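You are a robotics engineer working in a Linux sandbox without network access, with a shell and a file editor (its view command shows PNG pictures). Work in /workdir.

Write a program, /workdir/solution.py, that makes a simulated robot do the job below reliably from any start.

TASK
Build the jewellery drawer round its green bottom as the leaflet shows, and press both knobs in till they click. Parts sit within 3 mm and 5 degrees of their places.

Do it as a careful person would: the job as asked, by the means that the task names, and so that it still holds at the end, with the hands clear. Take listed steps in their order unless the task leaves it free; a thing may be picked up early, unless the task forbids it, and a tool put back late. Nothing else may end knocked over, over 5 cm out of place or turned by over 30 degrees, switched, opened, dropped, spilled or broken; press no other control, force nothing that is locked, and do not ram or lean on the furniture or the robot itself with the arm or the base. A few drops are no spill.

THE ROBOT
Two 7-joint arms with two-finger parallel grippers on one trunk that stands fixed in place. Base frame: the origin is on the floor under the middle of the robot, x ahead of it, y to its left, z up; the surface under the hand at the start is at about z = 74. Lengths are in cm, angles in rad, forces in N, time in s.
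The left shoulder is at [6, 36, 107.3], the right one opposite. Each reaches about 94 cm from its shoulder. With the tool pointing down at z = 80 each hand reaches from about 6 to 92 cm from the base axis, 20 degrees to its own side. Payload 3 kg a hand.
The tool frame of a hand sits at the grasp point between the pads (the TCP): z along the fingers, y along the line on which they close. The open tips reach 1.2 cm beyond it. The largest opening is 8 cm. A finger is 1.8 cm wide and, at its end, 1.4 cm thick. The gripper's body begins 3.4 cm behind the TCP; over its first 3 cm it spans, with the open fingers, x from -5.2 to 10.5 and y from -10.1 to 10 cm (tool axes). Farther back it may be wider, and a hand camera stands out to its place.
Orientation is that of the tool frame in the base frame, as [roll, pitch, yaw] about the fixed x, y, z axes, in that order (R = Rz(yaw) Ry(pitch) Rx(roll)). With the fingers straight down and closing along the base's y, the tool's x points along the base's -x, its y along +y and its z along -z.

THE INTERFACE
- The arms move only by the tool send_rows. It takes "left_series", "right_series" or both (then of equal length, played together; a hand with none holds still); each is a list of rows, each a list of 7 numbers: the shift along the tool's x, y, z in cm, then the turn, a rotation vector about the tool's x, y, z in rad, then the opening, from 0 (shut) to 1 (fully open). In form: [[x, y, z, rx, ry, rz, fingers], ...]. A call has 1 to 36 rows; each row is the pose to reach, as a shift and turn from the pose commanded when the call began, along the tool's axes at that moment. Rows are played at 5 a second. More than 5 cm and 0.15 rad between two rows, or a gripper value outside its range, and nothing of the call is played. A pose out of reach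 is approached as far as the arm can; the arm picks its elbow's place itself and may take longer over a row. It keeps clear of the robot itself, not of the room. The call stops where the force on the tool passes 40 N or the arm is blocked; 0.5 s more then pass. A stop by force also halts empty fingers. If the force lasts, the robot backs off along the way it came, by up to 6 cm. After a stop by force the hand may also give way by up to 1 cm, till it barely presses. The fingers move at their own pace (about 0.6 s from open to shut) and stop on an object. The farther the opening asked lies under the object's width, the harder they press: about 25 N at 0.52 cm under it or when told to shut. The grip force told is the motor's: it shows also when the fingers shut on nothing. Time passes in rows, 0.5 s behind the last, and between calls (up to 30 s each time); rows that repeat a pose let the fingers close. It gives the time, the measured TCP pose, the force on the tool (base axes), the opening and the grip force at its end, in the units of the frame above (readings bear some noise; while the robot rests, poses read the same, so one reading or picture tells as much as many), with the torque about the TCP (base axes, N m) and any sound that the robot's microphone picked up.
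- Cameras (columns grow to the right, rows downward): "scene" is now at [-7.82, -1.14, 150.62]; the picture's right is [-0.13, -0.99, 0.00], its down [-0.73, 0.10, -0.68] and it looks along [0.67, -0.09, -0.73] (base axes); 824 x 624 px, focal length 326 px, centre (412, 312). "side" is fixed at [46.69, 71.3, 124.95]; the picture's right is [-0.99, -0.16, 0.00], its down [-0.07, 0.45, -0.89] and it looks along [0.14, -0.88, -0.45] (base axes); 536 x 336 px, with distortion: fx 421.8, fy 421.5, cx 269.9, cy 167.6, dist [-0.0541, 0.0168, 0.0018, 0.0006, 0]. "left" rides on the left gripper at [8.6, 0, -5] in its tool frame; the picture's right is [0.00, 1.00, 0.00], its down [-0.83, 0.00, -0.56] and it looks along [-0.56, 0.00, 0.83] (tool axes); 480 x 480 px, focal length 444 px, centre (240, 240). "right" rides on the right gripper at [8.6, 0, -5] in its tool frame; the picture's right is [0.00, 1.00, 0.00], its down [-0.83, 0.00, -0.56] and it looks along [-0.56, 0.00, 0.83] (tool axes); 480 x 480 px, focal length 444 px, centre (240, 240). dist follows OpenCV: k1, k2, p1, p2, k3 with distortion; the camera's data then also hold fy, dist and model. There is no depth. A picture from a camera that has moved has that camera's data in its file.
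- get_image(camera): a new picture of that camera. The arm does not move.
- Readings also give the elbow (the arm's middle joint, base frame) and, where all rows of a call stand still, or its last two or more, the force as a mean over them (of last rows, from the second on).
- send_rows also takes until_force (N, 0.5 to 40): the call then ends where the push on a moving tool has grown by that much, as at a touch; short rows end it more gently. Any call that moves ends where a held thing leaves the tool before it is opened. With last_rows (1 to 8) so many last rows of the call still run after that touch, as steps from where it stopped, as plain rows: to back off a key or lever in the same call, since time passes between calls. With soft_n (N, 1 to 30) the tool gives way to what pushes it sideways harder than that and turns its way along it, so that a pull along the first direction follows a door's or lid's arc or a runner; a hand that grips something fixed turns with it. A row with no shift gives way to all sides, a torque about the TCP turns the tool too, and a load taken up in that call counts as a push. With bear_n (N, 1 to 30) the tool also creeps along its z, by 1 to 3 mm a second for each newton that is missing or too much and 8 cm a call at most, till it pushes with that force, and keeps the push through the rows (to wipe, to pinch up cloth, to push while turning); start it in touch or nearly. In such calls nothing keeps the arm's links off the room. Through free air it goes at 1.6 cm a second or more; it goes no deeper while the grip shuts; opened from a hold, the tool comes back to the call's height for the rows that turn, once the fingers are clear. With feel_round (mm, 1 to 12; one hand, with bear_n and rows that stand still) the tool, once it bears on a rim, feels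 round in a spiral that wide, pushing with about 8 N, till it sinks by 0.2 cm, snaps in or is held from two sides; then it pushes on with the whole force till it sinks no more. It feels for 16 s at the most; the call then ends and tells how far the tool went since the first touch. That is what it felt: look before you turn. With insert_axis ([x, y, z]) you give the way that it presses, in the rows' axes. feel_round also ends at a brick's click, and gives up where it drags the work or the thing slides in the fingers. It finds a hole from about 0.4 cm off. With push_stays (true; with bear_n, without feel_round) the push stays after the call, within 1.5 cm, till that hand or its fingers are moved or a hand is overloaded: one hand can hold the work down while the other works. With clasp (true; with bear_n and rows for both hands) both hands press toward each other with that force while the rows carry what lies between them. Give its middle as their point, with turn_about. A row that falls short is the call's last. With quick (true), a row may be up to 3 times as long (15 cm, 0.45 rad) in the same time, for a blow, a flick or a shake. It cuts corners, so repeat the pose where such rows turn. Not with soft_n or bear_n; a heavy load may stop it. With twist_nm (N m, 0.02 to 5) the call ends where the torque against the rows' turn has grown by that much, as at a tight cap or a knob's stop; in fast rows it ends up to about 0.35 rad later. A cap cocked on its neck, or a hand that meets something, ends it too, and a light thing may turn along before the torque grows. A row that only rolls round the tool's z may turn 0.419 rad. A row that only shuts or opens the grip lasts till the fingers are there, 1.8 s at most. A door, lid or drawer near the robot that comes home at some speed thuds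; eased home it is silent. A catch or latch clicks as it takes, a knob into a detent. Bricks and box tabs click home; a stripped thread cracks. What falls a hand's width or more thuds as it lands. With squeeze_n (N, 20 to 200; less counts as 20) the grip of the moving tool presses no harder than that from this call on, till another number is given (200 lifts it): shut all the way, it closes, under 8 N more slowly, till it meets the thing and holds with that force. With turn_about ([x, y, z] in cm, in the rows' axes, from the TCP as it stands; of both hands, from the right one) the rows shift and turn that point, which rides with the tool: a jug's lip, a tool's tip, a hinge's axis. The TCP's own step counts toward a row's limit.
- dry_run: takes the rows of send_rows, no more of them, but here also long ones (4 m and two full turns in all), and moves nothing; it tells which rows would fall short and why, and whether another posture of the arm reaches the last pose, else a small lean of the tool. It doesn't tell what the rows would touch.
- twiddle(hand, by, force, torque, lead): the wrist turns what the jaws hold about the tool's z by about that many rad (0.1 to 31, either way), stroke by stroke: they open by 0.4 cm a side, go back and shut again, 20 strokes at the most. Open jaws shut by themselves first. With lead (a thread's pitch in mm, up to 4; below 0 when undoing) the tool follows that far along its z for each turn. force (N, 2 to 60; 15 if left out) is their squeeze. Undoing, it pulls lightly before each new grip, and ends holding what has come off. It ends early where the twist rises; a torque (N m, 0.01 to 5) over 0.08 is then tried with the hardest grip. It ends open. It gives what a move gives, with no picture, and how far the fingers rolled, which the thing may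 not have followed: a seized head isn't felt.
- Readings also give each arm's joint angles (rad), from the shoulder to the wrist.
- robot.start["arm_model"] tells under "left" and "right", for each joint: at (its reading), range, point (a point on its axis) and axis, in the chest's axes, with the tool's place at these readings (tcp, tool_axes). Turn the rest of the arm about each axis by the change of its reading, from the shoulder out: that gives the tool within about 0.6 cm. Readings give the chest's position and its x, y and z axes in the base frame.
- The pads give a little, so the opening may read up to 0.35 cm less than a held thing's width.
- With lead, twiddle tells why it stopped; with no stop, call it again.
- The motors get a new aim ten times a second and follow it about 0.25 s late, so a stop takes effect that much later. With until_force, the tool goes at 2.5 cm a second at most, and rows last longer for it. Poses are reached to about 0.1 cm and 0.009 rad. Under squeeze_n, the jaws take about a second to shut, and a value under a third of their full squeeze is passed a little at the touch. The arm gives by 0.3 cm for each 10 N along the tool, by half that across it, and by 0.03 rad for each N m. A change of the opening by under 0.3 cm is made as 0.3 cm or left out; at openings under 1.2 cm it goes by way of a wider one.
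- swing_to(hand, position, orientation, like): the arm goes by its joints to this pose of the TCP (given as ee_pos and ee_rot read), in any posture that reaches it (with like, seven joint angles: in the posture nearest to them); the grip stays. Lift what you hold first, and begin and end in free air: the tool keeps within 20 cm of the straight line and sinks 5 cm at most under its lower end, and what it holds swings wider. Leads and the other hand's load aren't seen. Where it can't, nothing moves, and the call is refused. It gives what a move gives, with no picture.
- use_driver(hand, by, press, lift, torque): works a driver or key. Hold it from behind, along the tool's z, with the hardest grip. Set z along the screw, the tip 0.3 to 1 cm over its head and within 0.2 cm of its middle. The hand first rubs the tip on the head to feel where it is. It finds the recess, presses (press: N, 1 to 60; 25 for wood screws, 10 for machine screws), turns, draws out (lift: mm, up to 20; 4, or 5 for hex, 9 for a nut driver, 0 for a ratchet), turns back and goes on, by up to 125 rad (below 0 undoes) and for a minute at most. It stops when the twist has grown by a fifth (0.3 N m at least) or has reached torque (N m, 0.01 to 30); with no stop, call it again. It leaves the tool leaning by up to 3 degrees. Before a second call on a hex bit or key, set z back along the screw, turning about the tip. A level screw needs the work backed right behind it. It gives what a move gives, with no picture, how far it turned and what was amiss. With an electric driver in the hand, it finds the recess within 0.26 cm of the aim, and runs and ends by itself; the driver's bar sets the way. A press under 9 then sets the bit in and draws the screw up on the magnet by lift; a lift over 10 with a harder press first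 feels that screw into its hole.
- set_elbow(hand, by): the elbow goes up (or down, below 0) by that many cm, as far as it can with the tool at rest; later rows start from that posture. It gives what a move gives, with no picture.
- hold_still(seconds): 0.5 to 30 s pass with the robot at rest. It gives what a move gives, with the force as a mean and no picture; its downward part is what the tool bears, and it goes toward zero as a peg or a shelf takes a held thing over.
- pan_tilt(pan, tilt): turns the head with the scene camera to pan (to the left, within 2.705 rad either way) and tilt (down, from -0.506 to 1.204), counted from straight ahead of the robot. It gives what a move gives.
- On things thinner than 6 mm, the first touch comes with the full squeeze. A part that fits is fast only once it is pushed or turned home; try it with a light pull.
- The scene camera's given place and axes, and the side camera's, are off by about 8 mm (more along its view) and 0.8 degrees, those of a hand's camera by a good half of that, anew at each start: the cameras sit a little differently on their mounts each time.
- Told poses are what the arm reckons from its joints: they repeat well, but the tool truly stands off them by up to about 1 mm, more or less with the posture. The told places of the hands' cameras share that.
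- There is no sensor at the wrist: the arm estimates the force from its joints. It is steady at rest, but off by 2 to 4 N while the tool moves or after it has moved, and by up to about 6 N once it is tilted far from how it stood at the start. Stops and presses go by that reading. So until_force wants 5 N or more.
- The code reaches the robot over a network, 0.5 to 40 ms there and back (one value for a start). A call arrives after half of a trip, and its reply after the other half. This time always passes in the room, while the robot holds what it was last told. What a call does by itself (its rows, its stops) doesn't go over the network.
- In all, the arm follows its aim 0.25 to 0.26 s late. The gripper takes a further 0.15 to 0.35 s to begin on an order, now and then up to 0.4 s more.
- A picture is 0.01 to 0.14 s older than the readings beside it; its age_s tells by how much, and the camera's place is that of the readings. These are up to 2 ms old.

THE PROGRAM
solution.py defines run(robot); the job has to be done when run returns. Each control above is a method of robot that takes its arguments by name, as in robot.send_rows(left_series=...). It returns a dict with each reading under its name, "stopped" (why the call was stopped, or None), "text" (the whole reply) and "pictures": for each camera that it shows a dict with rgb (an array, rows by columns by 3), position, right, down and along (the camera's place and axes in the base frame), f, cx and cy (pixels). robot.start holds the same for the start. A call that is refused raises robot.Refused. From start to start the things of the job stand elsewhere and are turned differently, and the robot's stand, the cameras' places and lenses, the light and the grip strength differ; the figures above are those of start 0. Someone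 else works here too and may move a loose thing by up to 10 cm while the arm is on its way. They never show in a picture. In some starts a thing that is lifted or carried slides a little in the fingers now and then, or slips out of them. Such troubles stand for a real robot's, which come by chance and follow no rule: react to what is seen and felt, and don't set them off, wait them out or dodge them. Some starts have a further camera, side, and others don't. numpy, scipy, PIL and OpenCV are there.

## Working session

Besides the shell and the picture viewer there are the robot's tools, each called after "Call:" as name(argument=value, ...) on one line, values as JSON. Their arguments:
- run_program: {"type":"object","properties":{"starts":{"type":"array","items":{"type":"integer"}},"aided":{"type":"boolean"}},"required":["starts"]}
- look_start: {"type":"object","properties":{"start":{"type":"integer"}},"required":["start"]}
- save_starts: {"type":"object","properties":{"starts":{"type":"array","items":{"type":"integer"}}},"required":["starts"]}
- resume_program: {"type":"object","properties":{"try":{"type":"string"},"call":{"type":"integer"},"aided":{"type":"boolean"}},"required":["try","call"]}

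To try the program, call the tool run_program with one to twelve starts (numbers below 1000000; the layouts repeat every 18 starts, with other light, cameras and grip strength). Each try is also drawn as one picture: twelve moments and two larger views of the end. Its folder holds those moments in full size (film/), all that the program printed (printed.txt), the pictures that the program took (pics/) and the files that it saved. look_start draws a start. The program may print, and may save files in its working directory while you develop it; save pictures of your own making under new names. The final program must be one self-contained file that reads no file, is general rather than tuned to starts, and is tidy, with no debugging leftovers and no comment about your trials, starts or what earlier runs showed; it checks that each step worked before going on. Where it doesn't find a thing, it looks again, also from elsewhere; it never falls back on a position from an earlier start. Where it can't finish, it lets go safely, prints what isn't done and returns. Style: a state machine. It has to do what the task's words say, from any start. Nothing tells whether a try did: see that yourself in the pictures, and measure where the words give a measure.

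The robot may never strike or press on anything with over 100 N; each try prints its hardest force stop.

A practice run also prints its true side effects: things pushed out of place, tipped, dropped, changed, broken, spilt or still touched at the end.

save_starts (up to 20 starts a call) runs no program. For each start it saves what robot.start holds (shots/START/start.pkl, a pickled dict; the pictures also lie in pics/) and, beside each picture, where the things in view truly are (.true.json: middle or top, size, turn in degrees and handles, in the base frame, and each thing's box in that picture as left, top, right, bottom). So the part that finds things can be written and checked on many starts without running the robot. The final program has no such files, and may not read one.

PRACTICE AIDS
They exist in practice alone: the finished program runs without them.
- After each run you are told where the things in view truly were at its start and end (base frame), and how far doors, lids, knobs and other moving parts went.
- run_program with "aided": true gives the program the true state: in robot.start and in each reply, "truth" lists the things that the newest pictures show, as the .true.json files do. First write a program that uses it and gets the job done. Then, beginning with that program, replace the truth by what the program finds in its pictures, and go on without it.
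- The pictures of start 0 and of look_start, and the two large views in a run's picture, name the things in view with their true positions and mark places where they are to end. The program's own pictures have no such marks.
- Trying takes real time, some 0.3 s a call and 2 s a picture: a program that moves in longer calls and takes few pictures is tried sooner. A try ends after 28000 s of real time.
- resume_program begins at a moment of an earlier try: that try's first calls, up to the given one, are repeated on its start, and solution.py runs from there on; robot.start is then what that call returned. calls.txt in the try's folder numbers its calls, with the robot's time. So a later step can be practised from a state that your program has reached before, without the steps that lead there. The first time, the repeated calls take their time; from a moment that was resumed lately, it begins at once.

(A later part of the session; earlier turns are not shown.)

```bash
cd /workdir && sed -n 381,730p dev/p5_job.py
```

```text
                yield from itertools.islice((move for move in moves if not step or stance is not options[0]
                                             or self.leads_on(thing, move.seat.locate() @ move.seat.rests, step)), 5)

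    def leads_on(self, thing, pose, step):
        """Whether a step could go on if a thing lay at a pose."""
        before, thing.pose = thing.pose, pose
        move = next(self.moves_onward(thing, step, self.arms), None)
        thing.pose = before
        return move is not None

    # -- states: moving things

    def slide_bottom(self):
        """Draws the bottom to the site under the fingertips, stroke by stroke."""
        bottom = self.bottom
        for stroke in range(16):
            self.track(bottom, self.views_of(bottom.middle, 30, 1), 0.7 if stroke else 0.3)
            if off_site(bottom.pose, self.site) < 0.7:
                self.site = bottom.pose
                self.approved.add("bottom")
                return State.CHECK
            scene = self.others(bottom)
            touches = ((plan_touch([point], 3.0, way, yaw_of(bottom.pose), self.arms, scene), way, pose)
                       for point, way, pose in plan_strokes(bottom, self.site, scene))
            touch, way, pose = next((option for option in touches if option[0]), (None, None, None))
            if not touch:
                break
            arm, tool = touch
            self.use(arm)
            self.travel(shift(z=1.2) @ tool, 3.0)
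            if not arm.feel(shift(z=-0.6) @ tool, force=6):
                raise Lost(bottom, "is not under the fingers")
            arm.move(shift(z=-0.35) @ arm.aim, stride=0.2)
            turn = wrap(yaw_of(pose) - yaw_of(bottom.pose))
            arm.move(nudged(arm.aim, np.r_[way, turn * Z], arm.aim[:3, 3]), stride=0.4)
            arm.go(shift(z=1.5) @ arm.aim, stride=0.4)
            bottom.pose = pose
        self.site = None
        raise Trouble("the bottom does not get to its site")

    def pick(self):
        """Goes in on a thing by the hand's camera and grips it."""
        thing, grip, seat = self.move.thing, self.move.grip, self.move.seat
        arm, planned = self.use(self.move.arm), thing.middle
        self.travel(grip.on(thing) @ shift(z=-9))
        first = arm.look()
        self.track(thing, [first], 0.25)
        if norm(thing.middle - planned) > 0.5:
            return State.PLAN
        arm.opening = grip.opening
        arm.go(grip.on(thing) @ shift(z=-3.2), stride=1.2, dwell=3)
        self.track(thing, [first, arm.look()], 0.08)
        tool = grip.on(thing)
        arm.settle(tool @ shift(z=-2.2), np.zeros((1, 3)), 0.09)
        if arm.feel(tool, force=8, stride=0.3) and apart(arm.pose, tool)[0] > 0.25:
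            arm.go(arm.aim @ shift(z=-3), stride=1)
            raise Lost(thing, "is not free for the fingers")
        arm.grip(0, squeeze_n=25 if thing.shape.colour == "red" else 60)
        if not -0.4 < arm.gap - grip.width < 0.25:
            gap = arm.gap
            arm.grip(grip.opening)
            raise Lost(thing, f"is not in the fingers, which have shut to {gap:.1f} cm")
        giver, origin = self.arms[1], thing.pose
        if giver.load:
            origin = None
            giver.grip(8)
            giver.go(giver.aim @ shift(z=-8), giver.rest)
        arm.load = Load(thing, grip, origin, arm.look(), self.scene)
        arm.go(shift(z=1.2) @ arm.aim, stride=0.3, dwell=0)
        return State.HOLD_OUT if seat.offer else State.APPROACH if seat.anchors else State.SET_DOWN

    def hold_out(self):
        """Holds a board upright in the air."""
        arm, load = self.arm, self.arm.load
        self.travel(self.move.seat.locate() @ inverse(load.pose))
        if load.watch(arm.look(), self.scene):
            self.travel(self.move.seat.locate() @ inverse(load.pose))
        load.thing.pose, load.thing.steady = arm.pose @ load.pose, False
        return State.PLAN

    def set_down(self):
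        """Lowers the held thing onto a free spot till it touches; a board that has swung is pressed level."""
        arm, load, seat = self.arm, self.arm.load, self.move.seat
        load.watch(arm.look(), self.scene)
        tool, corners = seat.locate() @ inverse(load.first), load.thing.shape.corners
        sag = carry(tool @ load.first, corners)[:, 2].min() - carry(tool @ load.pose, corners)[:, 2].min()
        self.travel(shift(z=seat.entry + max(sag, 0)) @ tool)
        if arm.feel(shift(z=-0.4) @ tool, force=6) and load.size > 10 and arm.pose[2, 3] > tool[2, 3] + 0.2:
            arm.feel(shift(z=-0.3) @ tool, force=14)
        if arm.pose[2, 3] > tool[2, 3] + 0.9:
            raise Trouble(f"something is in the way of the {load.thing.kind}")
        return State.LET_GO

    # -- states: fitting a part

    def seat_tool(self, height):
        """The tool's pose with the held thing at a height over its seat, on its way in."""
        step, load, place = self.move.seat.step, self.arm.load, self.move.seat.locate()
        aside = self.NUDGES[self.move.attempt] + (read_off(step.dodge, height) if step else np.zeros(2))
        ahead, down = read_off(step.dip, height) if step else (0, 0)
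        far = unit((place @ self.move.grip.tool)[:3, 0] * [-1, -1, 0])
        offset = height * Z + self.bottom.pose[:3, :2] @ aside + ahead * far
        return nudged(place, np.r_[offset, 2 * down / load.size * np.cross(Z, far)], place[:3, 3]) @ inverse(load.pose)

    def height(self):
        """How far the held thing is over its seat."""
        return (self.arm.pose @ self.arm.load.pose - self.move.seat.locate())[2, 3]

    def sight_in(self):
        """Measures the held thing, and the seat's anchors in a new picture and the first."""
        load, anchors = self.arm.load, self.move.seat.anchors
        views = self.move.views = self.move.views[:1] + [self.arm.look()]
        load.watch(views[-1], self.scene)
        for view in views:
            view.load = Thing(load.thing.kind, view.tool @ load.pose)
        fit = Fit(anchors, views, resting(0.12, 0.004, 0.07), self.others(load.thing)).ground()
        if fit.support < 0.3:
            fit.undo()
            raise Trouble(f"the place for the {load.thing.kind} is not where it was")

    def approach(self):
        """Carries the part over its seat and looks at both."""
        self.travel(self.seat_tool(self.move.seat.entry + 5))
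        self.move.views = []
        self.sight_in()
        return State.ALIGN

    def align(self):
        """Looks again from close by and brings the part exactly over its seat."""
        arm, seat = self.arm, self.move.seat
        arm.go(self.seat_tool(seat.entry + 0.9), stride=0.8, dwell=2)
        self.sight_in()
        if hand_room(self.seat_tool(seat.release), arm.gap, self.others(self.move.thing)) < -0.5:
            raise Trouble(f"the {self.move.thing.kind} sits too far askew in the fingers")
        arm.settle(self.seat_tool(seat.entry + 0.4), carry(arm.load.pose, self.move.thing.shape.bounds.corners))
        return State.LOWER

    def lower(self):
        """Lowers the part by feel, watching that it does not swing in the fingers; if it is caught, it is lifted again."""
        arm, move, seat = self.arm, self.move, self.move.seat
        arm.clicks, last, swung = 0, seat.release or -0.4, False
        heights = np.linspace(seat.entry + 0.4, last, 2 + int((seat.entry - last) / 0.9))
        for upper, height in zip(heights, heights[1:]):
            arm.trim()
            touched = arm.feel(*map(self.seat_tool, np.linspace(upper, height, 2 + int((upper - height) / 0.18))[1:]))
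            if arm.load.size > 10 or (seat.step and (touched or height == last)):
                swung = arm.load.watch(arm.look(), self.scene, drops=()) and self.askew() > 0.2
            if touched or swung:
                break
        if seat.step and not swung and not seat.release and move.thing.kind != "knob":
            self.push_down(seat.step)
        if not swung and self.height() < seat.release + 0.45:
            return State.SNAP_IN if seat.step and move.thing.kind == "knob" else State.LET_GO
        print(f"the {move.thing.kind} is caught {self.height():.2f} cm over its seat")
        arm.go(shift(z=seat.entry + 0.7 - self.height()) @ arm.aim, stride=0.4, dwell=0)
        if move.attempt + 1 == len(self.NUDGES):
            raise Trouble(f"the {move.thing.kind} does not go in")
        move.attempt += 1
        return State.ALIGN

    def askew(self):
        """How far the held thing's ends or edges lie off their places, apart from its height."""
        corners = carry(self.arm.load.pose, self.move.thing.shape.bounds.corners)
        return norm(carry(self.arm.pose, corners) - carry(self.seat_tool(self.height()), corners)).max()

    def push_down(self, step):
        """Seats a board that stands a little high: off the bottom's rim if it may rest on that, else by a push."""
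        arm, outward = self.arm, self.bottom.pose[:3, :2] @ step.outward
        if 0.1 < self.height() < 1.2:
            arm.feel(self.seat_tool(-0.9), force=14, stride=0.1)
        if 0.3 < self.height() < 0.8 and outward.any():
            arm.move(pose_of(0.3 * outward) @ arm.aim, stride=0.1)
            arm.feel(pose_of(0.3 * outward) @ self.seat_tool(-0.6), force=10, stride=0.1)
            arm.feel(self.seat_tool(self.height()), force=8, stride=0.1)

    def snap_in(self):
        """Presses the held knob in till it clicks."""
        arm = self.arm
        for force in (20, 30):
            if not arm.clicks:
                arm.feel(shift(z=-2) @ arm.aim, force=force, stride=0.1)
        if arm.clicks:
            self.clicked.add(self.move.seat.step.name)
        return State.LET_GO

    def let_go(self):
        """Opens the fingers and lifts the hand clear."""
        arm, thing, seat = self.arm, self.move.thing, self.move.seat
        thing.pose, thing.steady = seat.locate() @ seat.rests, True
        if seat.step:
            self.build_in(seat.step, thing)
        arm.grip(arm.gap + (0.55 if seat.anchors else 1.0))
        arm.go(shift(z=max(2.5, TABLE + 6.6 - arm.aim[2, 3])) @ arm.aim, stride=0.6, dwell=0)
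        if not seat.step:
            if not seat.anchors and thing not in self.missing:
                self.track(thing, self.views_of(thing.middle, 20 + 0.55 * thing.shape.size.max(), 2), 0.3)
            return State.PLAN
        self.doubtful = seat.step
        return State.PRESS_HOME if thing.kind == "pull" or (thing.kind == "knob" and not arm.clicks) else State.CHECK

    def press_home(self):
        """Presses a part down with the shut fingertips, and feels how high it stands."""
        step = self.doubtful
        part, pose = self.built[step.name], guided_pose(step, self.built)
        size, force = part.shape.size, {"pull": 20, "knob": 30, "roll": 7, "pillow": 7}.get(step.kind, 14)
        along = np.eye(3)[size[:2].argmax()] * size[:2].max()
        self.proud[step.name] = 0.0
        for share in (-0.3, 0.3) if norm(along) > 6 else (0,):
            top = share * along + part.shape.high[2] * Z
            points = carry(pose, [top + [u, v, 0] for u, v in ((0, 0), (0, 0.4), (0, -0.4), (0.4, 0), (-0.4, 0))])
            touch = plan_touch(points, 0.0, np.zeros(3), yaw_of(pose), self.arms, self.others(part))
            if touch:
                arm, tool = touch
                self.use(arm).grip(0, squeeze_n=20)
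                self.travel(shift(z=max(step.entry, 2) + 0.6) @ tool, 0.0)
                arm.clicks = 0
                arm.feel(shift(z=-0.6) @ tool, force=6)
                if force > 7:
                    arm.feel(shift(z=-2) @ arm.aim, force=force, stride=0.1)
                self.proud[step.name] = max(self.proud[step.name], arm.pose[2, 3] - tool[2, 3])
                if arm.clicks:
                    self.clicked.add(step.name)
                arm.go(shift(z=2) @ arm.aim, stride=0.5, dwell=0)
        return State.CHECK

    # -- states: checking

    def check(self):
        """Looks at the drawer; presses down a part that stands high, and takes out one that is not in its place."""
        views = self.views_of(self.bottom.middle + 2 * Z, 27, 2)
        for reach in (0.2, 1.0):
            whole = Fit(list(self.built.values()), views, resting(reach, 0.06 * reach, 0.08), self.scene)
            if whole.support > 0.35:
                break
            whole.undo()
        else:
            raise Lost(self.bottom, "is not where it was")
        if "end" not in self.built:
            Fit([self.bottom], views, resting(0.12, 0.008, 1e-4), self.scene)
        flaws = [(step, self.flaw(step, views)) for step in STEPS if step.name in self.built]
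        whole.ground()
        for step, flaw in reversed(flaws):
            if not flaw:
                self.approved.add(step.name)
                continue
            print(f"the {step.name} {flaw}")
            self.approved.discard(step.name)
            if flaw == "stands high" and step.name not in self.proud:
                self.doubtful = step
                return State.PRESS_HOME
            if not any(mate[0] == step.name for later in STEPS if later.name in self.built for mate in later.mates):
                self.take_out(step)
        return State.PLAN

    def flaw(self, step, views):
        """Measures a built-in part, and tells what is wrong with it, if anything."""
        part, scene = self.built[step.name], self.others(self.built[step.name])
        size = part.shape.size.max()
        if step.kind.endswith("divider") and "front cover" in self.built:
            return None
        if step.name in self.approved and "end" in self.built:
            glance = Fit([replace(part)], views, resting(0.04, 0.05 / size, 0.03), scene)
            if glance.support > 0.25 or glance.count < 60:
                return None
        seated = Fit([part], views, resting(0.12, 0.15 / size, 1e-4), scene)
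        probe = replace(part, steady=False)
        free = refit(probe, views, scene, 0.25)
        rise = (probe.corners - part.corners)[:, 2].max()
        off = inverse(guided_pose(step, self.built)) @ drawer_frame(step.name, part, self.bottom.pose) @ PLACES[step.name]  # DEV
        LOG.write(f"  FLAW {step.name}: off {off[:3, 3].round(2)} turned {yaw_of(off):.3f} support {seated.support:.2f} free {free.support:.2f} rise {rise:.2f} proud {self.proud.get(step.name)}\n")  # DEV
        if step.name in self.clicked:
            return None
        if step.kind == "knob" and step.name not in self.proud:
            return "stands high"
        if free.support > seated.support + 0.12 and rise > 0.25 and self.proud.get(step.name, 1) > 0.3:
            return "stands high"
        if seated.support < 0.25:
            return "is not in its place"
        if misfit(step, part, self.built) > 1:
            return "sits askew"
        return None

    def take_out(self, step):
        """Counts a part as loose again; it is looked for and then fitted anew."""
        part = self.built.pop(step.name)
        self.loose.append(part)
        self.missing.append(part)
        self.proud.pop(step.name, None)
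        self.troubles[step.name] += 1

    # -- states: trouble and the end

    def recover(self, state, trouble):
        """Tells the state that follows a trouble."""
        print(f"{state.value}: {trouble}")
        self.troubles[self.task] += 1
        count = self.troubles[self.task]
        if isinstance(trouble, Lost) and trouble.thing not in self.missing:
            self.missing.append(trouble.thing)
        if state in (State.PICK, State.HOLD_OUT, State.APPROACH, State.ALIGN, State.LOWER):
            self.move.thing.failures.append((self.move.arm, self.move.grip))
        self.pending = [State.CHECK] + [State.REVIEW] * (count % 2 == 0) if self.built else []
        if state in (State.FINISH, State.RELEASE) and count > self.TROUBLES:
            return State.DONE
        if self.holder:
            return State.RELEASE if state is State.PUT_BACK or count > self.TROUBLES else State.PUT_BACK
        if count > self.TROUBLES:
            return State.FINISH
        return State.PLAN if self.built else State.SURVEY

    def put_back(self):
        """Chooses where the held thing is set down after a trouble: where it came from, or on a free spot."""
        arm = self.use(self.holder)
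        load, origin = arm.load, arm.load.origin
        arm.load.origin, load.thing.pose = None, arm.pose @ load.pose
        if origin is not None:
            self.move = Move(load.thing, arm, load.grip, Seat(lambda: origin))
        else:
            self.move = next(self.moves_aside(load.thing, [arm], grips=[replace(load.grip, skew=None)]), None)
        return State.SET_DOWN if self.move else State.RELEASE

    def release(self):
        """Lets the held thing straight down till it touches, and opens the fingers."""
        arm = self.use(self.holder)
        load = arm.load
        arm.feel(shift(z=TABLE - arm.aim[2, 3]) @ arm.aim, force=6, stride=0.4)
        load.thing.pose = arm.pose @ load.pose
        arm.grip(arm.gap + 1.5)
        arm.move(shift(z=7) @ arm.aim, stride=0.6)
        raise Lost(load.thing, "has been let go")

    def finish(self):
        """Takes both hands clear."""
        if self.holder:
            return State.PUT_BACK
        for arm in self.arms:
            arm.move(shift(z=max(TABLE + 14 - arm.aim[2, 3], 0)) @ arm.aim, stride=1.5)
        for arm in list(self.arms):
            self.travel(self.use(arm).rest)
        return State.DONE


def run(robot):
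    Job(robot).run()
```

```bash
cd /workdir && cat dev/build.py dev/sub.py dev/dbg.py; cat tmp/w1.py; cat tmp/x_cal.py; ls dev tmp | head -120
```

```text
#!/usr/bin/env python3
# build.py [final] [stop=NAME] [resume=RUNDIR:CALL]
import sys,glob,pickle,base64
src=''.join(open(f).read() for f in sorted(glob.glob('/workdir/dev/p[0-9]_*.py')))
a=dict(x.split('=') if '=' in x else (x,1) for x in sys.argv[1:])
if 'final' in a: src=''.join(l for l in src.splitlines(True) if not l.rstrip().endswith('# DEV'))
else:
    r='None'
    if 'resume' in a:
        d,n=a['resume'].split(':');S=pickle.load(open(glob.glob(f'/workdir/runs/{d}*/debug.pkl')[0],'rb'))['snaps'];r=S[int(n)]
        r="__import__('pickle').loads(__import__('base64').b64decode(%r))"%base64.b64encode(pickle.dumps(r))
    src+='\nRESUME=%s\nSTOP=%r\n'%(r,a.get('stop'))+open('/workdir/dev/hook.py').read()
    if 'extra' in a: src+=open(a['extra']).read()
compile(src,'s','exec');open('/workdir/solution.py','w').write(src);print(len(src.split('\n')),'lines')
def sub(f,*pairs):
    f='/workdir/dev/'+{'0':'p0_math','1':'p1_shapes','2':'p2_vision','3':'p3_arm','4':'p4_plan','5':'p5_job'}.get(str(f),f)+'.py';p=open(f).read()
    for a,b in zip(pairs[::2],pairs[1::2]):
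        assert p.count(a)==1,(f,a,p.count(a))
        p=p.replace(a,b)
    open(f,'w').write(p)
exec(open('/workdir/dev/off.py').read())
def things_of(ds): return [Thing(k,p,None if c is None else Shape([Hull(h) for h in c]),st) for k,p,c,st in ds]
class Run:
    def __init__(s,pre):
        s.dir=glob.glob(f'/workdir/runs/{pre}*')[0];d=pickle.load(open(s.dir+'/debug.pkl','rb'));s.V,s.F,s.S=d['views'],d['fits'],d['snaps'];s.arms={n:FA(n) for n in('left','right')}
    def view(s,n):
        d=s.V[n];a=s.arms[d['hand']];a.pose=d['tool'];a.gap=d['gap'];a.mat=d['mat']
        if n>44 or not np.allclose(d['correction'],np.eye(4)): a.correction=d['correction']
        T=d['told'];return View(dict(rgb=cv2.imread(s.dir+'/v%04d.jpg'%n)[...,::-1],f=d['f'],cx=d['cx'],cy=d['cy'],position=T[:3,3],right=T[:3,0],down=T[:3,1],along=T[:3,2]),a)
    def fit(s,k):
        f=s.F[k];V=[s.view(n) for n in f['views']]
        for v,l in zip(V,f['loads']):
            if l: v.load=things_of(l)[0]
        return things_of(f['things']),V,things_of(f['scene']),f
    def show(s,i,crop=480,gain=1.3,**o):
        T,V,S,f=s.fit(i);return [overlay(v,T,S,crop=crop,gain=gain,**o) for v in V]
    def raw(s,n,gain=1.3): return (255*(cv2.imread(s.dir+'/v%04d.jpg'%n)/255.)**(1/gain)).astype(np.uint8)
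def sheet(ims,cols=3,f='/workdir/tmp/a.png'):
    h=max(i.shape[0] for i in ims);w=max(i.shape[1] for i in ims);ims=[cv2.copyMakeBorder(i,0,h-i.shape[0]+2,0,w-i.shape[1]+2,cv2.BORDER_CONSTANT) for i in ims]
    ims+=[ims[0]*0]*(-len(ims)%cols);cv2.imwrite(f,np.vstack([np.hstack(ims[i:i+cols]) for i in range(0,len(ims),cols)]))
class Rb:
    class Refused(Exception): pass
    def dry_run(s,**k): return {'text':'ok'}
def job_at(R,n):
    d=R.S[n];r=Rb();r.start=pickle.load(open('/workdir/shots/0/start.pkl','rb'));J=Job(r)
    for a,v in zip(J.arms,d['arms']): vars(a).update(v);a.robot=r;a.load=None;a.joints=[0]*7
    J.fixed,J.loose=things_of(d['fixed']),things_of(d['loose']);J.built=dict(zip(d['built'],things_of(d['built'].values())))
    J.mat=Hull(d['mat']);vars(J).update(d['plain']);J.missing=[J.loose[i] if i>=0 else J.bottom for i in d['missing']];J.pending=[State(p) for p in d['pending']]
    return J
exec(open('/workdir/dev/dbg.py').read())
import builtins
NM={'face':'drawer face','left side':'drawer side','right side':'drawer side','end':'drawer end','roll':'ring roll','pillow':'watch pillow','cover':'small cover','pull':'drawer pull','knob':'ebony knob'}
def err(R,v,n,L):
    P=v.tool@L.seen;c=carry(P,L.thing.shape.middle);tilt=np.degrees(np.arccos(P[2,2].clip(-1,1)))
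    T=[t for t in R.V[n]['truth'] if t['name']==NM.get(L.thing.kind,L.thing.kind)]
    if not T: return None
    t=min(T,key=lambda t:norm(np.array(t['centre'])-c))
    return norm(np.array(t['centre'])-c),tilt-t['tilt']
msgs=[]
def print(*a): msgs.append(' '.join(map(str,a)))
def replay(name,kinds=None,verbose=False):
    R=Run(name);L=None;out=[];N=0
    for k,f in enumerate(R.F):
        if len(f['things'])!=1 or len(f['views'])!=1: continue
        s=norm(f['spread'].T);kind=f['things'][0][0]
        if kinds and kind not in kinds: continue
        n=f['views'][0]
        if f['state']=='pick' and np.allclose(np.sort(s)[3:],[.04,.05,.08]):
            T,V,S,_=R.fit(k+2);v=V[0];v.load=v.fingers
            L=Load.__new__(Load);L.thing=T[0];L.size=T[0].shape.size.max();L.seen=inverse(v.tool)@T[0].pose
            L.seen,fit=L.measure(v,S,L.seen,.08,.08,.1/L.size);L.pose=L.first=L.seen;L.support=fit.support;L.count=fit.count;L.pinned=fit.weakest>.25
        elif L and L.thing.kind==kind and np.allclose(s[:2],.02,atol=1e-3):
            T,V,S,_=R.fit(k);v=V[0];v.load=v.fingers;msgs.clear();moved=L.watch(v,S,*([()] if f['state']=='lower' else []));e=err(R,v,n,L);N+=1
            bad=e and e[0]<3 and (e[0]>.7 or abs(e[1])>2.2)
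            if moved or bad or verbose: out.append('%s%d %s %s%s'%('!' if bad else '',n,kind[:7],msgs[0].split('moved ')[1][:4] if moved else '-',' e%.2f/%.0f'%e if e else ''))
    builtins.print(name,N,' | '.join(out),flush=True)
if __name__=='__main__':
    for r in sys.argv[1:]: replay(r)

def _stop(J, name):
    if name == 'plan':
        T = [t for d in VIEWS.values() for t in d['truth']]
        for t in J.loose + [J.bottom]:
            c = t.middle; e = min((np.array(x['centre']) - c for x in T), key=norm)
            if norm(e) < 1.5: LOG.write('ERR %s %s\n' % (t.kind, e.round(2)))
        return State.DONE
HOOKS.append(_stop)
dev:
ba.py
base0.py
build.py
cal3.pkl
ctx.py
dbg.py
ex1.py
ex2.py
ex3.py
ex4.py
ex5.py
ex6.py
hook.py
layouts.py
meas.py
mont.py
off.py
p0_math.py
p1_shapes.py
p2_vision.py
p3_arm.py
p4_plan.py
p5_job.py
score.py
sub.py

tmp:
a.png
a.txt
all.py
b.png
b.txt
c1.py
c2.py
cal0.pkl
cal19.pkl
cal20.pkl
cal22.pkl
cal24.pkl
cal25.pkl
cal28.pkl
cal29.pkl
cal31.pkl
cal33.pkl
dev_ctx6
e.py
fixsnap.py
lay0.png
lay1.png
lay2.png
m.png
mc.py
o1
o1.txt
o2
o2.txt
old015
p5_prev.py
q.py
rp.py
scene0.pkl
scene19.pkl
scene20.pkl
scene22.pkl
scene24.pkl
scene25.pkl
scene28.pkl
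scene29.pkl
scene31.pkl
scene33.pkl
stock0.pkl
stock19.pkl
stock20.pkl
stock22.pkl
stock24.pkl
stock25.pkl
stock28.pkl
stock29.pkl
stock31.pkl
stock33.pkl
t1.py
t2.py
t3.py
t4.py
t5.py
t6.py
t7.py
t8.py
v.py
w1.py
x_cal.py
```

```bash
cd /workdir && cat dev/hook.py dev/off.py dev/score.py dev/ctx.py; python3 dev/ctx.py 021_start43 545 600 nofit | cut -c1-220 | head -80
```

```text
# ---- dev hook
import pickle, base64, time as _time, re as _re, traceback, builtins
np.set_printoptions(precision=3, suppress=True, linewidth=170)
class Logged:
    def __init__(s, r): s.r = r; s.start = r.start; s.Refused = r.Refused; s.n = RESUME['n'] if RESUME else 0; s.truth = {}; s.clock = 0
    def __getattr__(s, name):
        f = getattr(s.r, name)
        def call(**k):
            try: out = f(**k)
            except s.Refused as e: LOG.write('  REFUSED %s %s\n' % (name, e)); raise
            s.n += 1; s.clock = out.get('clock', s.clock)
            if name == 'get_image': s.truth = out.get('truth') or []
            elif name == 'dry_run':
                if 'short' in out['text']: LOG.write('  #%d dry %s\n' % (s.n, out['text'][:200].replace('\n', ' ')))
            else:
                h = 'left' if 'left_series' in k or k.get('hand') == 'left' else 'right'
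                rows = k.get(h + '_series', []); q = out.get(h + '_joint angles', [0] * 7)
                snd = ' '.join(l[:90] for l in out['text'].split('\n') if _re.search('heard|out of reach', l))
                LOG.write('  #%d t%.0f %s n%d %s p%s F%s gap%.2f %s %s%s\n' % (s.n, s.clock, h[0], len(rows), ' '.join('%s=%s' % (a[:5], b) for a, b in k.items() if 'series' not in a),
                    np.round(out.get(h + '_ee_pos', 0), 2), np.round(out.get(h + '_ft_force', 0), 0), out.get(h + '_finger_gap', 0), _re.sub(r' \(\w+ hand\)', '', (out['stopped'] or '').replace('the force on the tool changed by as much as was asked', 'TOUCH').split('; the commanded')[0]), snd, ' FLIP %s' % q if abs(q[2]) > 1.1 else '')); LOG.flush()
            return out
        return call
LOG = open('log.txt', 'w'); ROB = [None]
def print(*a):
    t = '[%d t%.0f] ' % (ROB[0].n, ROB[0].clock) + ' '.join(map(str, a)); LOG.write(t + '\n')
    if _re.search('Not done|is built', t): builtins.print(t)
_fit = Fit.__init__; FITS = []; STATE = ['']
def _dump_things(ts): return [(t.kind, t.pose, [h.corners for h in t.shape.solids] if t.kind in ('rack', 'hand') else None, t.steady) for t in ts]
def _load_things(ds): return [Thing(k, p, None if c is None else Shape([Hull(h) for h in c]), st) for k, p, c, st in ds]
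_view = View.__init__
def _v(s, picture, arm):
    _view(s, picture, arm); s.n = ROB[0].n
    VIEWS[s.n] = dict(tool=s.tool, told=s.told, gap=arm.gap, hand=arm.name, f=s.focal, cx=picture['cx'], cy=picture['cy'], truth=ROB[0].truth, correction=arm.correction, mat=arm.mat, state=STATE[0])
    cv2.imwrite('v%04d.jpg' % s.n, s.rgb[..., ::-1], [cv2.IMWRITE_JPEG_QUALITY, 98, cv2.IMWRITE_JPEG_SAMPLING_FACTOR, cv2.IMWRITE_JPEG_SAMPLING_FACTOR_444])
View.__init__ = _v; VIEWS = {}
def _f(s, things, views, spread, scene=()):
    _fit(s, things, views, spread, scene)
    if STATE[0] in ('survey', 'search'): return
    d = s.step
    LOG.write('  fit%d %s %s sup %.2f/%.2f n %d %s %s\n' % (len(FITS), things[0].kind if len(things) < 2 else len(things), [v.n for v in views][:3], s.support, s.weakest, s.count, d[:3].round(2), d[3:].round(3)))
    FITS.append(dict(things=_dump_things(things), start=s.start, views=[v.n for v in views], spread=spread, loads=[_dump_things([v.load]) if v.load is not v.fingers else None for v in views],
                     scene=_dump_things([t for t in scene if t not in things]), state=STATE[0]))
Fit.__init__ = _f
def snapshot(J, state):
    return pickle.loads(pickle.dumps(dict(n=ROB[0].n, state=state, fixed=_dump_things(J.fixed), loose=_dump_things(J.loose), built=dict(zip(J.built, _dump_things(J.built.values()))), mat=J.mat.corners,
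                missing=[J.loose.index(t) if t in J.loose else -1 for t in J.missing], pending=[p.value for p in J.pending],
                plain={k: v for k, v in vars(J).items() if k in ('site', 'clicked', 'approved', 'proud', 'overviews')},
                arms=[{k: v for k, v in vars(a).items() if k not in ('robot', 'load')} for a in J.arms])))
def restore(robot, d):
    J = Job.__new__(Job); A = Arm.__init__
    Arm.__init__ = lambda s, r, n: None
    J.__init__(robot); Arm.__init__ = A
    for a, v in zip(J.arms, d['arms']): vars(a).update(v); a.robot = robot; a.load = None; a.joints = robot.start[a.name + '_joint angles']
    J.fixed, J.loose = _load_things(d['fixed']), _load_things(d['loose']); J.built = dict(zip(d['built'], _load_things(d['built'].values())))
    J.mat = Hull(d['mat']); vars(J).update(d['plain']); J.missing = [J.loose[i] if i >= 0 else J.bottom for i in d['missing']]; J.pending = [State(p) for p in d['pending']]
    return J
HOOKS = []
def run(robot):
    robot = ROB[0] = Logged(robot); SN = {}
    J = restore(robot, RESUME) if RESUME else Job(robot)
    def wrap_state(name):
        f = getattr(Job, name)
        def g(s):
            STATE[0] = name; m = J.move
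            LOG.write('== %s #%d %s\n' % (name, robot.n, (m.thing.kind, m.arm.name, m.seat.step and m.seat.step.name, 'lean %.2f' % np.arccos(-m.grip.on(m.thing)[2, 2].clip(-1, 1)), 'width %.1f open %.1f' % (m.grip.width, m.grip.opening), '' if m.grip.square else 'skew') if name == 'pick' else ''))
            if name in ('plan', 'search', 'check') and not J.holder:
                SN[robot.n] = snapshot(J, name)
                if STOP and name == 'plan' and J.step and J.step.name == STOP: return State.DONE
            try:
                for h in HOOKS:
                    r = h(J, name)
                    if r: return r
                return f(s)
            except Trouble: raise
            except Exception: print(traceback.format_exc()); raise
        setattr(Job, name, g)
    for st in State:
        if st is not State.DONE: wrap_state(st.value)
    try: J.run(State(RESUME['state']) if RESUME else State.SURVEY)
    finally:
        pickle.dump(dict(views=VIEWS, fits=FITS, snaps=SN), open('debug.pkl', 'wb')); print('calls', robot.n, 'cpu %.0f' % _time.process_time()); LOG.close()
import sys,pickle,glob,time,json
import numpy as np,cv2
sys.path.insert(0,'/workdir/dev')
from mont import mont
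import layouts
src=''.join(open(f).read() for f in sorted(glob.glob('/workdir/dev/p[0-9]*.py')))
exec(compile(src,'all','exec'))
open('/workdir/tmp/all.py','w').write(src)
np.set_printoptions(precision=3,suppress=True,linewidth=160)
class FA:
    def __init__(s,n): s.name=n;s.correction=np.eye(4);s.mat=np.log([87,116,117])
def mkview(d,arm):
    t=d['tool']
    if isinstance(t,tuple): T=np.eye(4);T[:3,:3]=t[1];T[:3,3]=t[0];t=T
    arm.pose=t;arm.gap=d.get('gap',8);return View(d,arm)
def survey(s,cal=True):
    f=glob.glob(f'/workdir/runs/*_start{s}/survey.pkl')[0]
    arms={n:FA(n) for n in('left','right')}
    V=[mkview(d,arms[d['hand']]) for d in pickle.load(open(f,'rb'))]
    if cal:
        c=f'/workdir/tmp/cal{s}.pkl'
        try:
            for n,m in pickle.load(open(c,'rb')).items(): arms[n].correction=m
        except FileNotFoundError:
            for a in arms.values(): calibrate(a,[v for v in V if v.arm is a])
            pickle.dump({n:a.correction for n,a in arms.items()},open(c,'wb'))
    return V,arms
STARTS=[0,19,20,22,24,25,28,29,31,33]
def truth(s):
    K={'lined drawer bottom':'bottom','drawer face':'face','drawer end':'end','ring roll':'roll','watch pillow':'pillow','small cover':'cover','drawer pull':'pull'}
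    T=layouts.things(s%18);out=[]
    ys=max(t['centre'][1] for t in T if t['name']=='drawer side')
    for t in T:
        k=K.get(t['name'],t['name'])
        if k=='drawer side': k='left side' if t['centre'][1]==ys else 'right side'
        if k in SHAPES: out.append(Thing(k,shift(*t['centre'][:2],t['foot_top_z'][0])@spin(Z,np.radians(t['yaw']))))
    e=[t for t in out if t.kind=='end'][0].pose[:3,3]
    out.append(Thing('stand',shift(e[0]+15.8,e[1]-29,74)@spin(Z,np.pi/2)))
    return out
def overlay(v,things,scene=(),k=2,crop=True,pad=25,gain=1.):
    tr=v.outline(things,scene);P,r=tr[:,:3],tr[:,12]>0;px=v.project(P)[0]
    im=(255*(v.rgb[...,::-1]/255.)**(1/gain)).astype(np.uint8)
    x0=y0=0
    if crop and len(px):
        x0,y0=np.maximum(px.min(0)-pad,0).astype(int);x1,y1=(px.max(0)+pad).astype(int);im=im[y0:y1,x0:x1]
        if crop is not True: k=crop/max(im.shape[:2])
    im=cv2.resize(im,None,fx=k,fy=k,interpolation=cv2.INTER_CUBIC)
    for p,q in zip(px,r): cv2.circle(im,tuple(np.rint(((p-[x0,y0]+.5)*k-.5)*8).astype(int)),7,(0,255,255) if q else (255,0,255),-1,cv2.LINE_AA,3)
    return im
A3={n:FA(n) for n in('left','right')}
for n,x in pickle.load(open('/workdir/dev/cal3.pkl','rb')).items(): A3[n].correction=pose_of(x[:3],x[3:6])
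def v3(name,hand=None):
    d=pickle.load(open(glob.glob(f'/workdir/runs/00[3456]_start3/{name}.pkl')[0],'rb'));return mkview(d,A3[d.get('hand',hand)])
def plan_view(J,extra=(),k=7):
    im=np.full((int(80*k),int(110*k),3),255,np.uint8)
    f=lambda p:np.rint(np.c_[(55-p[:,1])*k,(105-p[:,0])*k]).astype(np.int32)
    for t in [*J.scene,*extra]:
        for so in t.shape.solids: cv2.polylines(im,[cv2.convexHull(f(carry(t.pose,so.corners)))],True,(0,0,0) if t not in extra else (0,0,255),1,cv2.LINE_AA)
    cv2.polylines(im,[cv2.convexHull(f(J.mat.corners))],True,(0,160,0),1)
    for y in(36,-36): cv2.circle(im,tuple(f(np.array([[6,y]]))[0].tolist()),int(80*k),(255,200,200),1)
    return im
import sys,glob,pickle,re,numpy as np
def score(d):
    D=pickle.load(open(d+'/debug.pkl','rb'));L=open(d+'/log.txt').read()
    last={}
    for n in sorted(D['views']):
        T=D['views'][n]['truth']
        if sum(t['name'] in('drawer side','drawer face','drawer end','lined drawer bottom') for t in T)>=4: last=T
    out=''
    if last:
        b=[t for t in last if t['name']=='lined drawer bottom'][0];a=np.radians(b['yaw']);a=a if np.sin(a)<0 else a+np.pi
        R=np.array([[np.cos(a),np.sin(a),0],[-np.sin(a),np.cos(a),0],[0,0,1]])
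        P={'drawer face':[(0,-6.7,2.5)],'drawer end':[(0,6.4,2.5)],'drawer side':[(-9.8,.7,2.5),(9.8,.7,2.5)],'long divider':[(0,0,1.75)],'short divider':[(-3.2,0,1.75),(3.2,0,1.75)],'ring roll':[(-6.4,v,1.85) for v in(-1.25,-3.1,-4.95)],'watch pillow':[(6.4,-3.1,2.3)],'small cover':[(0,-3.1,2.9),(0,3.1,2.9)],'drawer pull':[(-5.8,-8,2.9),(5.8,-8,2.9)],'ebony knob':[(0,-3.1,3.75),(0,3.1,3.75)]}
        E=[]
        for t in last:
            if t['name'] in P:
                p=R@(np.array(t['centre'])-[*b['centre'][:2],74]);e=min(np.linalg.norm(p-q) for q in P[t['name']]);dy=(t['yaw']-b['yaw']+90)%180-90
                E.append((e,t['name'],t['tilt'],0 if 'knob' in t['name'] else dy))
        out='%d parts seen, worst %.2f %s tilt %d yaw %d'%(len(E),*max(E)[:2],max(e[2] for e in E),max(abs(e[3]) for e in E))
    print(d.split('/')[-1],out,'snaps',L.count('heard: snap'))
    for l in L.split('\n'):
        m=re.search(r'FLAW (.*): off \[(.*)\] turned (.*) support (.*) free (.*) rise (.*) proud',l)
        if m:
            if max(map(abs,map(float,m[2].split())))<.17 and float(m[4])>.45 and float(m[5])-float(m[4])<.12: continue
            print('   ',l[:170])
        elif l.startswith('['): print('   ',l[:170])
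        elif 'Error' in l or 'File "' in l or 'REFUSED' in l: print('   ',l[:170])
    if ' FLIP' in L: print('    FLIP x',L.count(' FLIP'))
for p in sys.argv[1:]:
    for d in sorted(glob.glob(f'/workdir/runs/{p}*')): score(d)
import sys,glob,re
# ctx.py RUN from to [nofit]
d=glob.glob(f'/workdir/runs/{sys.argv[1]}*')[0];a,b=int(sys.argv[2]),int(sys.argv[3]);n=0
for l in open(d+'/log.txt'):
    m=re.match(r'\s*#(\d+)|\[(\d+) |== \w+ #(\d+)|\s*fit\d+ .*?(\d+)\] sup',l)
    if m: n=max(n,int(next(g for g in m.groups() if g)))
    if a<=n<=b and not(len(sys.argv)>4 and l.startswith('  fit')): print(l.rstrip()[:150])
  #545 t666 r n8  p[ 45.05 -45.17  78.84] F[ 1. -0. -1.] gap7.96
  #547 t667 r n3  p[ 45.03 -45.18  77.85] F[ 0.  0. -1.] gap7.96
  #548 t668 r n2  p[ 44.93 -45.14  77.85] F[ 0.  1. -2.] gap7.96
  #549 t670 r n9 until=8 p[ 44.95 -45.17  75.65] F[ 0. -0. -1.] gap7.96
  #550 t673 r n6 squee=60 p[ 44.96 -45.17  75.67] F[-1. -0. -1.] gap6.48
  #552 t674 r n4  p[ 44.94 -45.11  76.86] F[-0. -0. -2.] gap6.48
== approach #552
  #553 t675 r n4  p[ 44.98 -45.11  82.42] F[0. 1. 0.] gap6.48
  #554 t678 r n16  p[ 57.88 -20.75  84.68] F[-3. -2. -1.] gap0.00 stopped in row 10: the held thing left the tool
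[554 t678] approach: the cover has slipped out of the fingers
== plan #554
== search #554
  #558 t680 r n7  p[ 60.32 -21.85 101.18] F[-2.  0.  1.] gap8.00
  #560 t683 r n12  p[ 53.67 -24.16 100.83] F[-1.  0.  0.] gap8.00
  #562 t686 r n12  p[ 45.58 -16.1   97.98] F[-2. -0.  0.] gap8.00
  #567 t689 r n7  p[ 60.64 -11.36  92.32] F[-2. -1.  2.] gap8.00
  #569 t692 r n12  p[ 56.72 -10.84  92.71] F[-0.  1.  1.] gap8.00
  #571 t695 r n12  p[52.25 -8.08 91.65] F[-1. -1. -0.] gap8.00
[572 t695] found the cover at [ 57.5 -10.   77.5]
== plan #572
== check #572
  #575 t704 r n7  p[ 63.63 -11.36  94.46] F[-3.  0.  2.] gap8.00
  #577 t707 r n12  p[ 59.06 -11.6   94.61] F[-0.  1.  0.] gap8.00
== plan #578
== pick #579 ('cover', 'right', 'back cover', 'lean 0.21', 'width 6.6 open 7.1', '')
  #580 t710 r n8  p[ 59.59 -10.21  87.51] F[-2. -0.  1.] gap8.00
== plan #581
[581 t710] plan: the hands find no way to move the next part
== plan #581
== review #581
  #582 t716 r n6  p[ 59.49 -10.27 105.03] F[-2. -2.  1.] gap8.00
  #583 t719 r n12  p[ 52.   -50.03 105.95] F[-1.  0. -0.] gap5.00
  #584 t720 l n2  p[ 51.77  50.   106.11] F[-2. -0. -1.] gap7.96
  #585 t721 l n2  p[ 51.77  50.   106.11] F[-2. -1. -1.] gap4.96
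  #586 t723 r n8  p[ 45.94 -38.38 104.59] F[-2. -2. -1.] gap5.00
  #588 t725 r n6  p[ 60.04 -37.42 104.77] F[-2. -1.  1.] gap5.00
  #590 t727 r n5  p[ 69.74 -34.24 105.89] F[-2. -0.  0.] gap5.00
  #592 t729 r n8  p[ 66.28 -10.83 105.89] F[-2.  0. -1.] gap5.00
  #594 t730 r n5  p[ 58.46 -14.02 105.3 ] F[-2.  1.  2.] gap5.00
  #596 t732 r n6  p[ 45.9  -15.36 104.54] F[-2. -0.  2.] gap5.00
  #598 t736 r n16  p[ 52.47 -14.23 106.21] F[-0.  0.  0.] gap5.00
  #600 t739 r n12  p[ 70.7  -17.73 106.73] F[-0. -1. -0.] gap5.00
```

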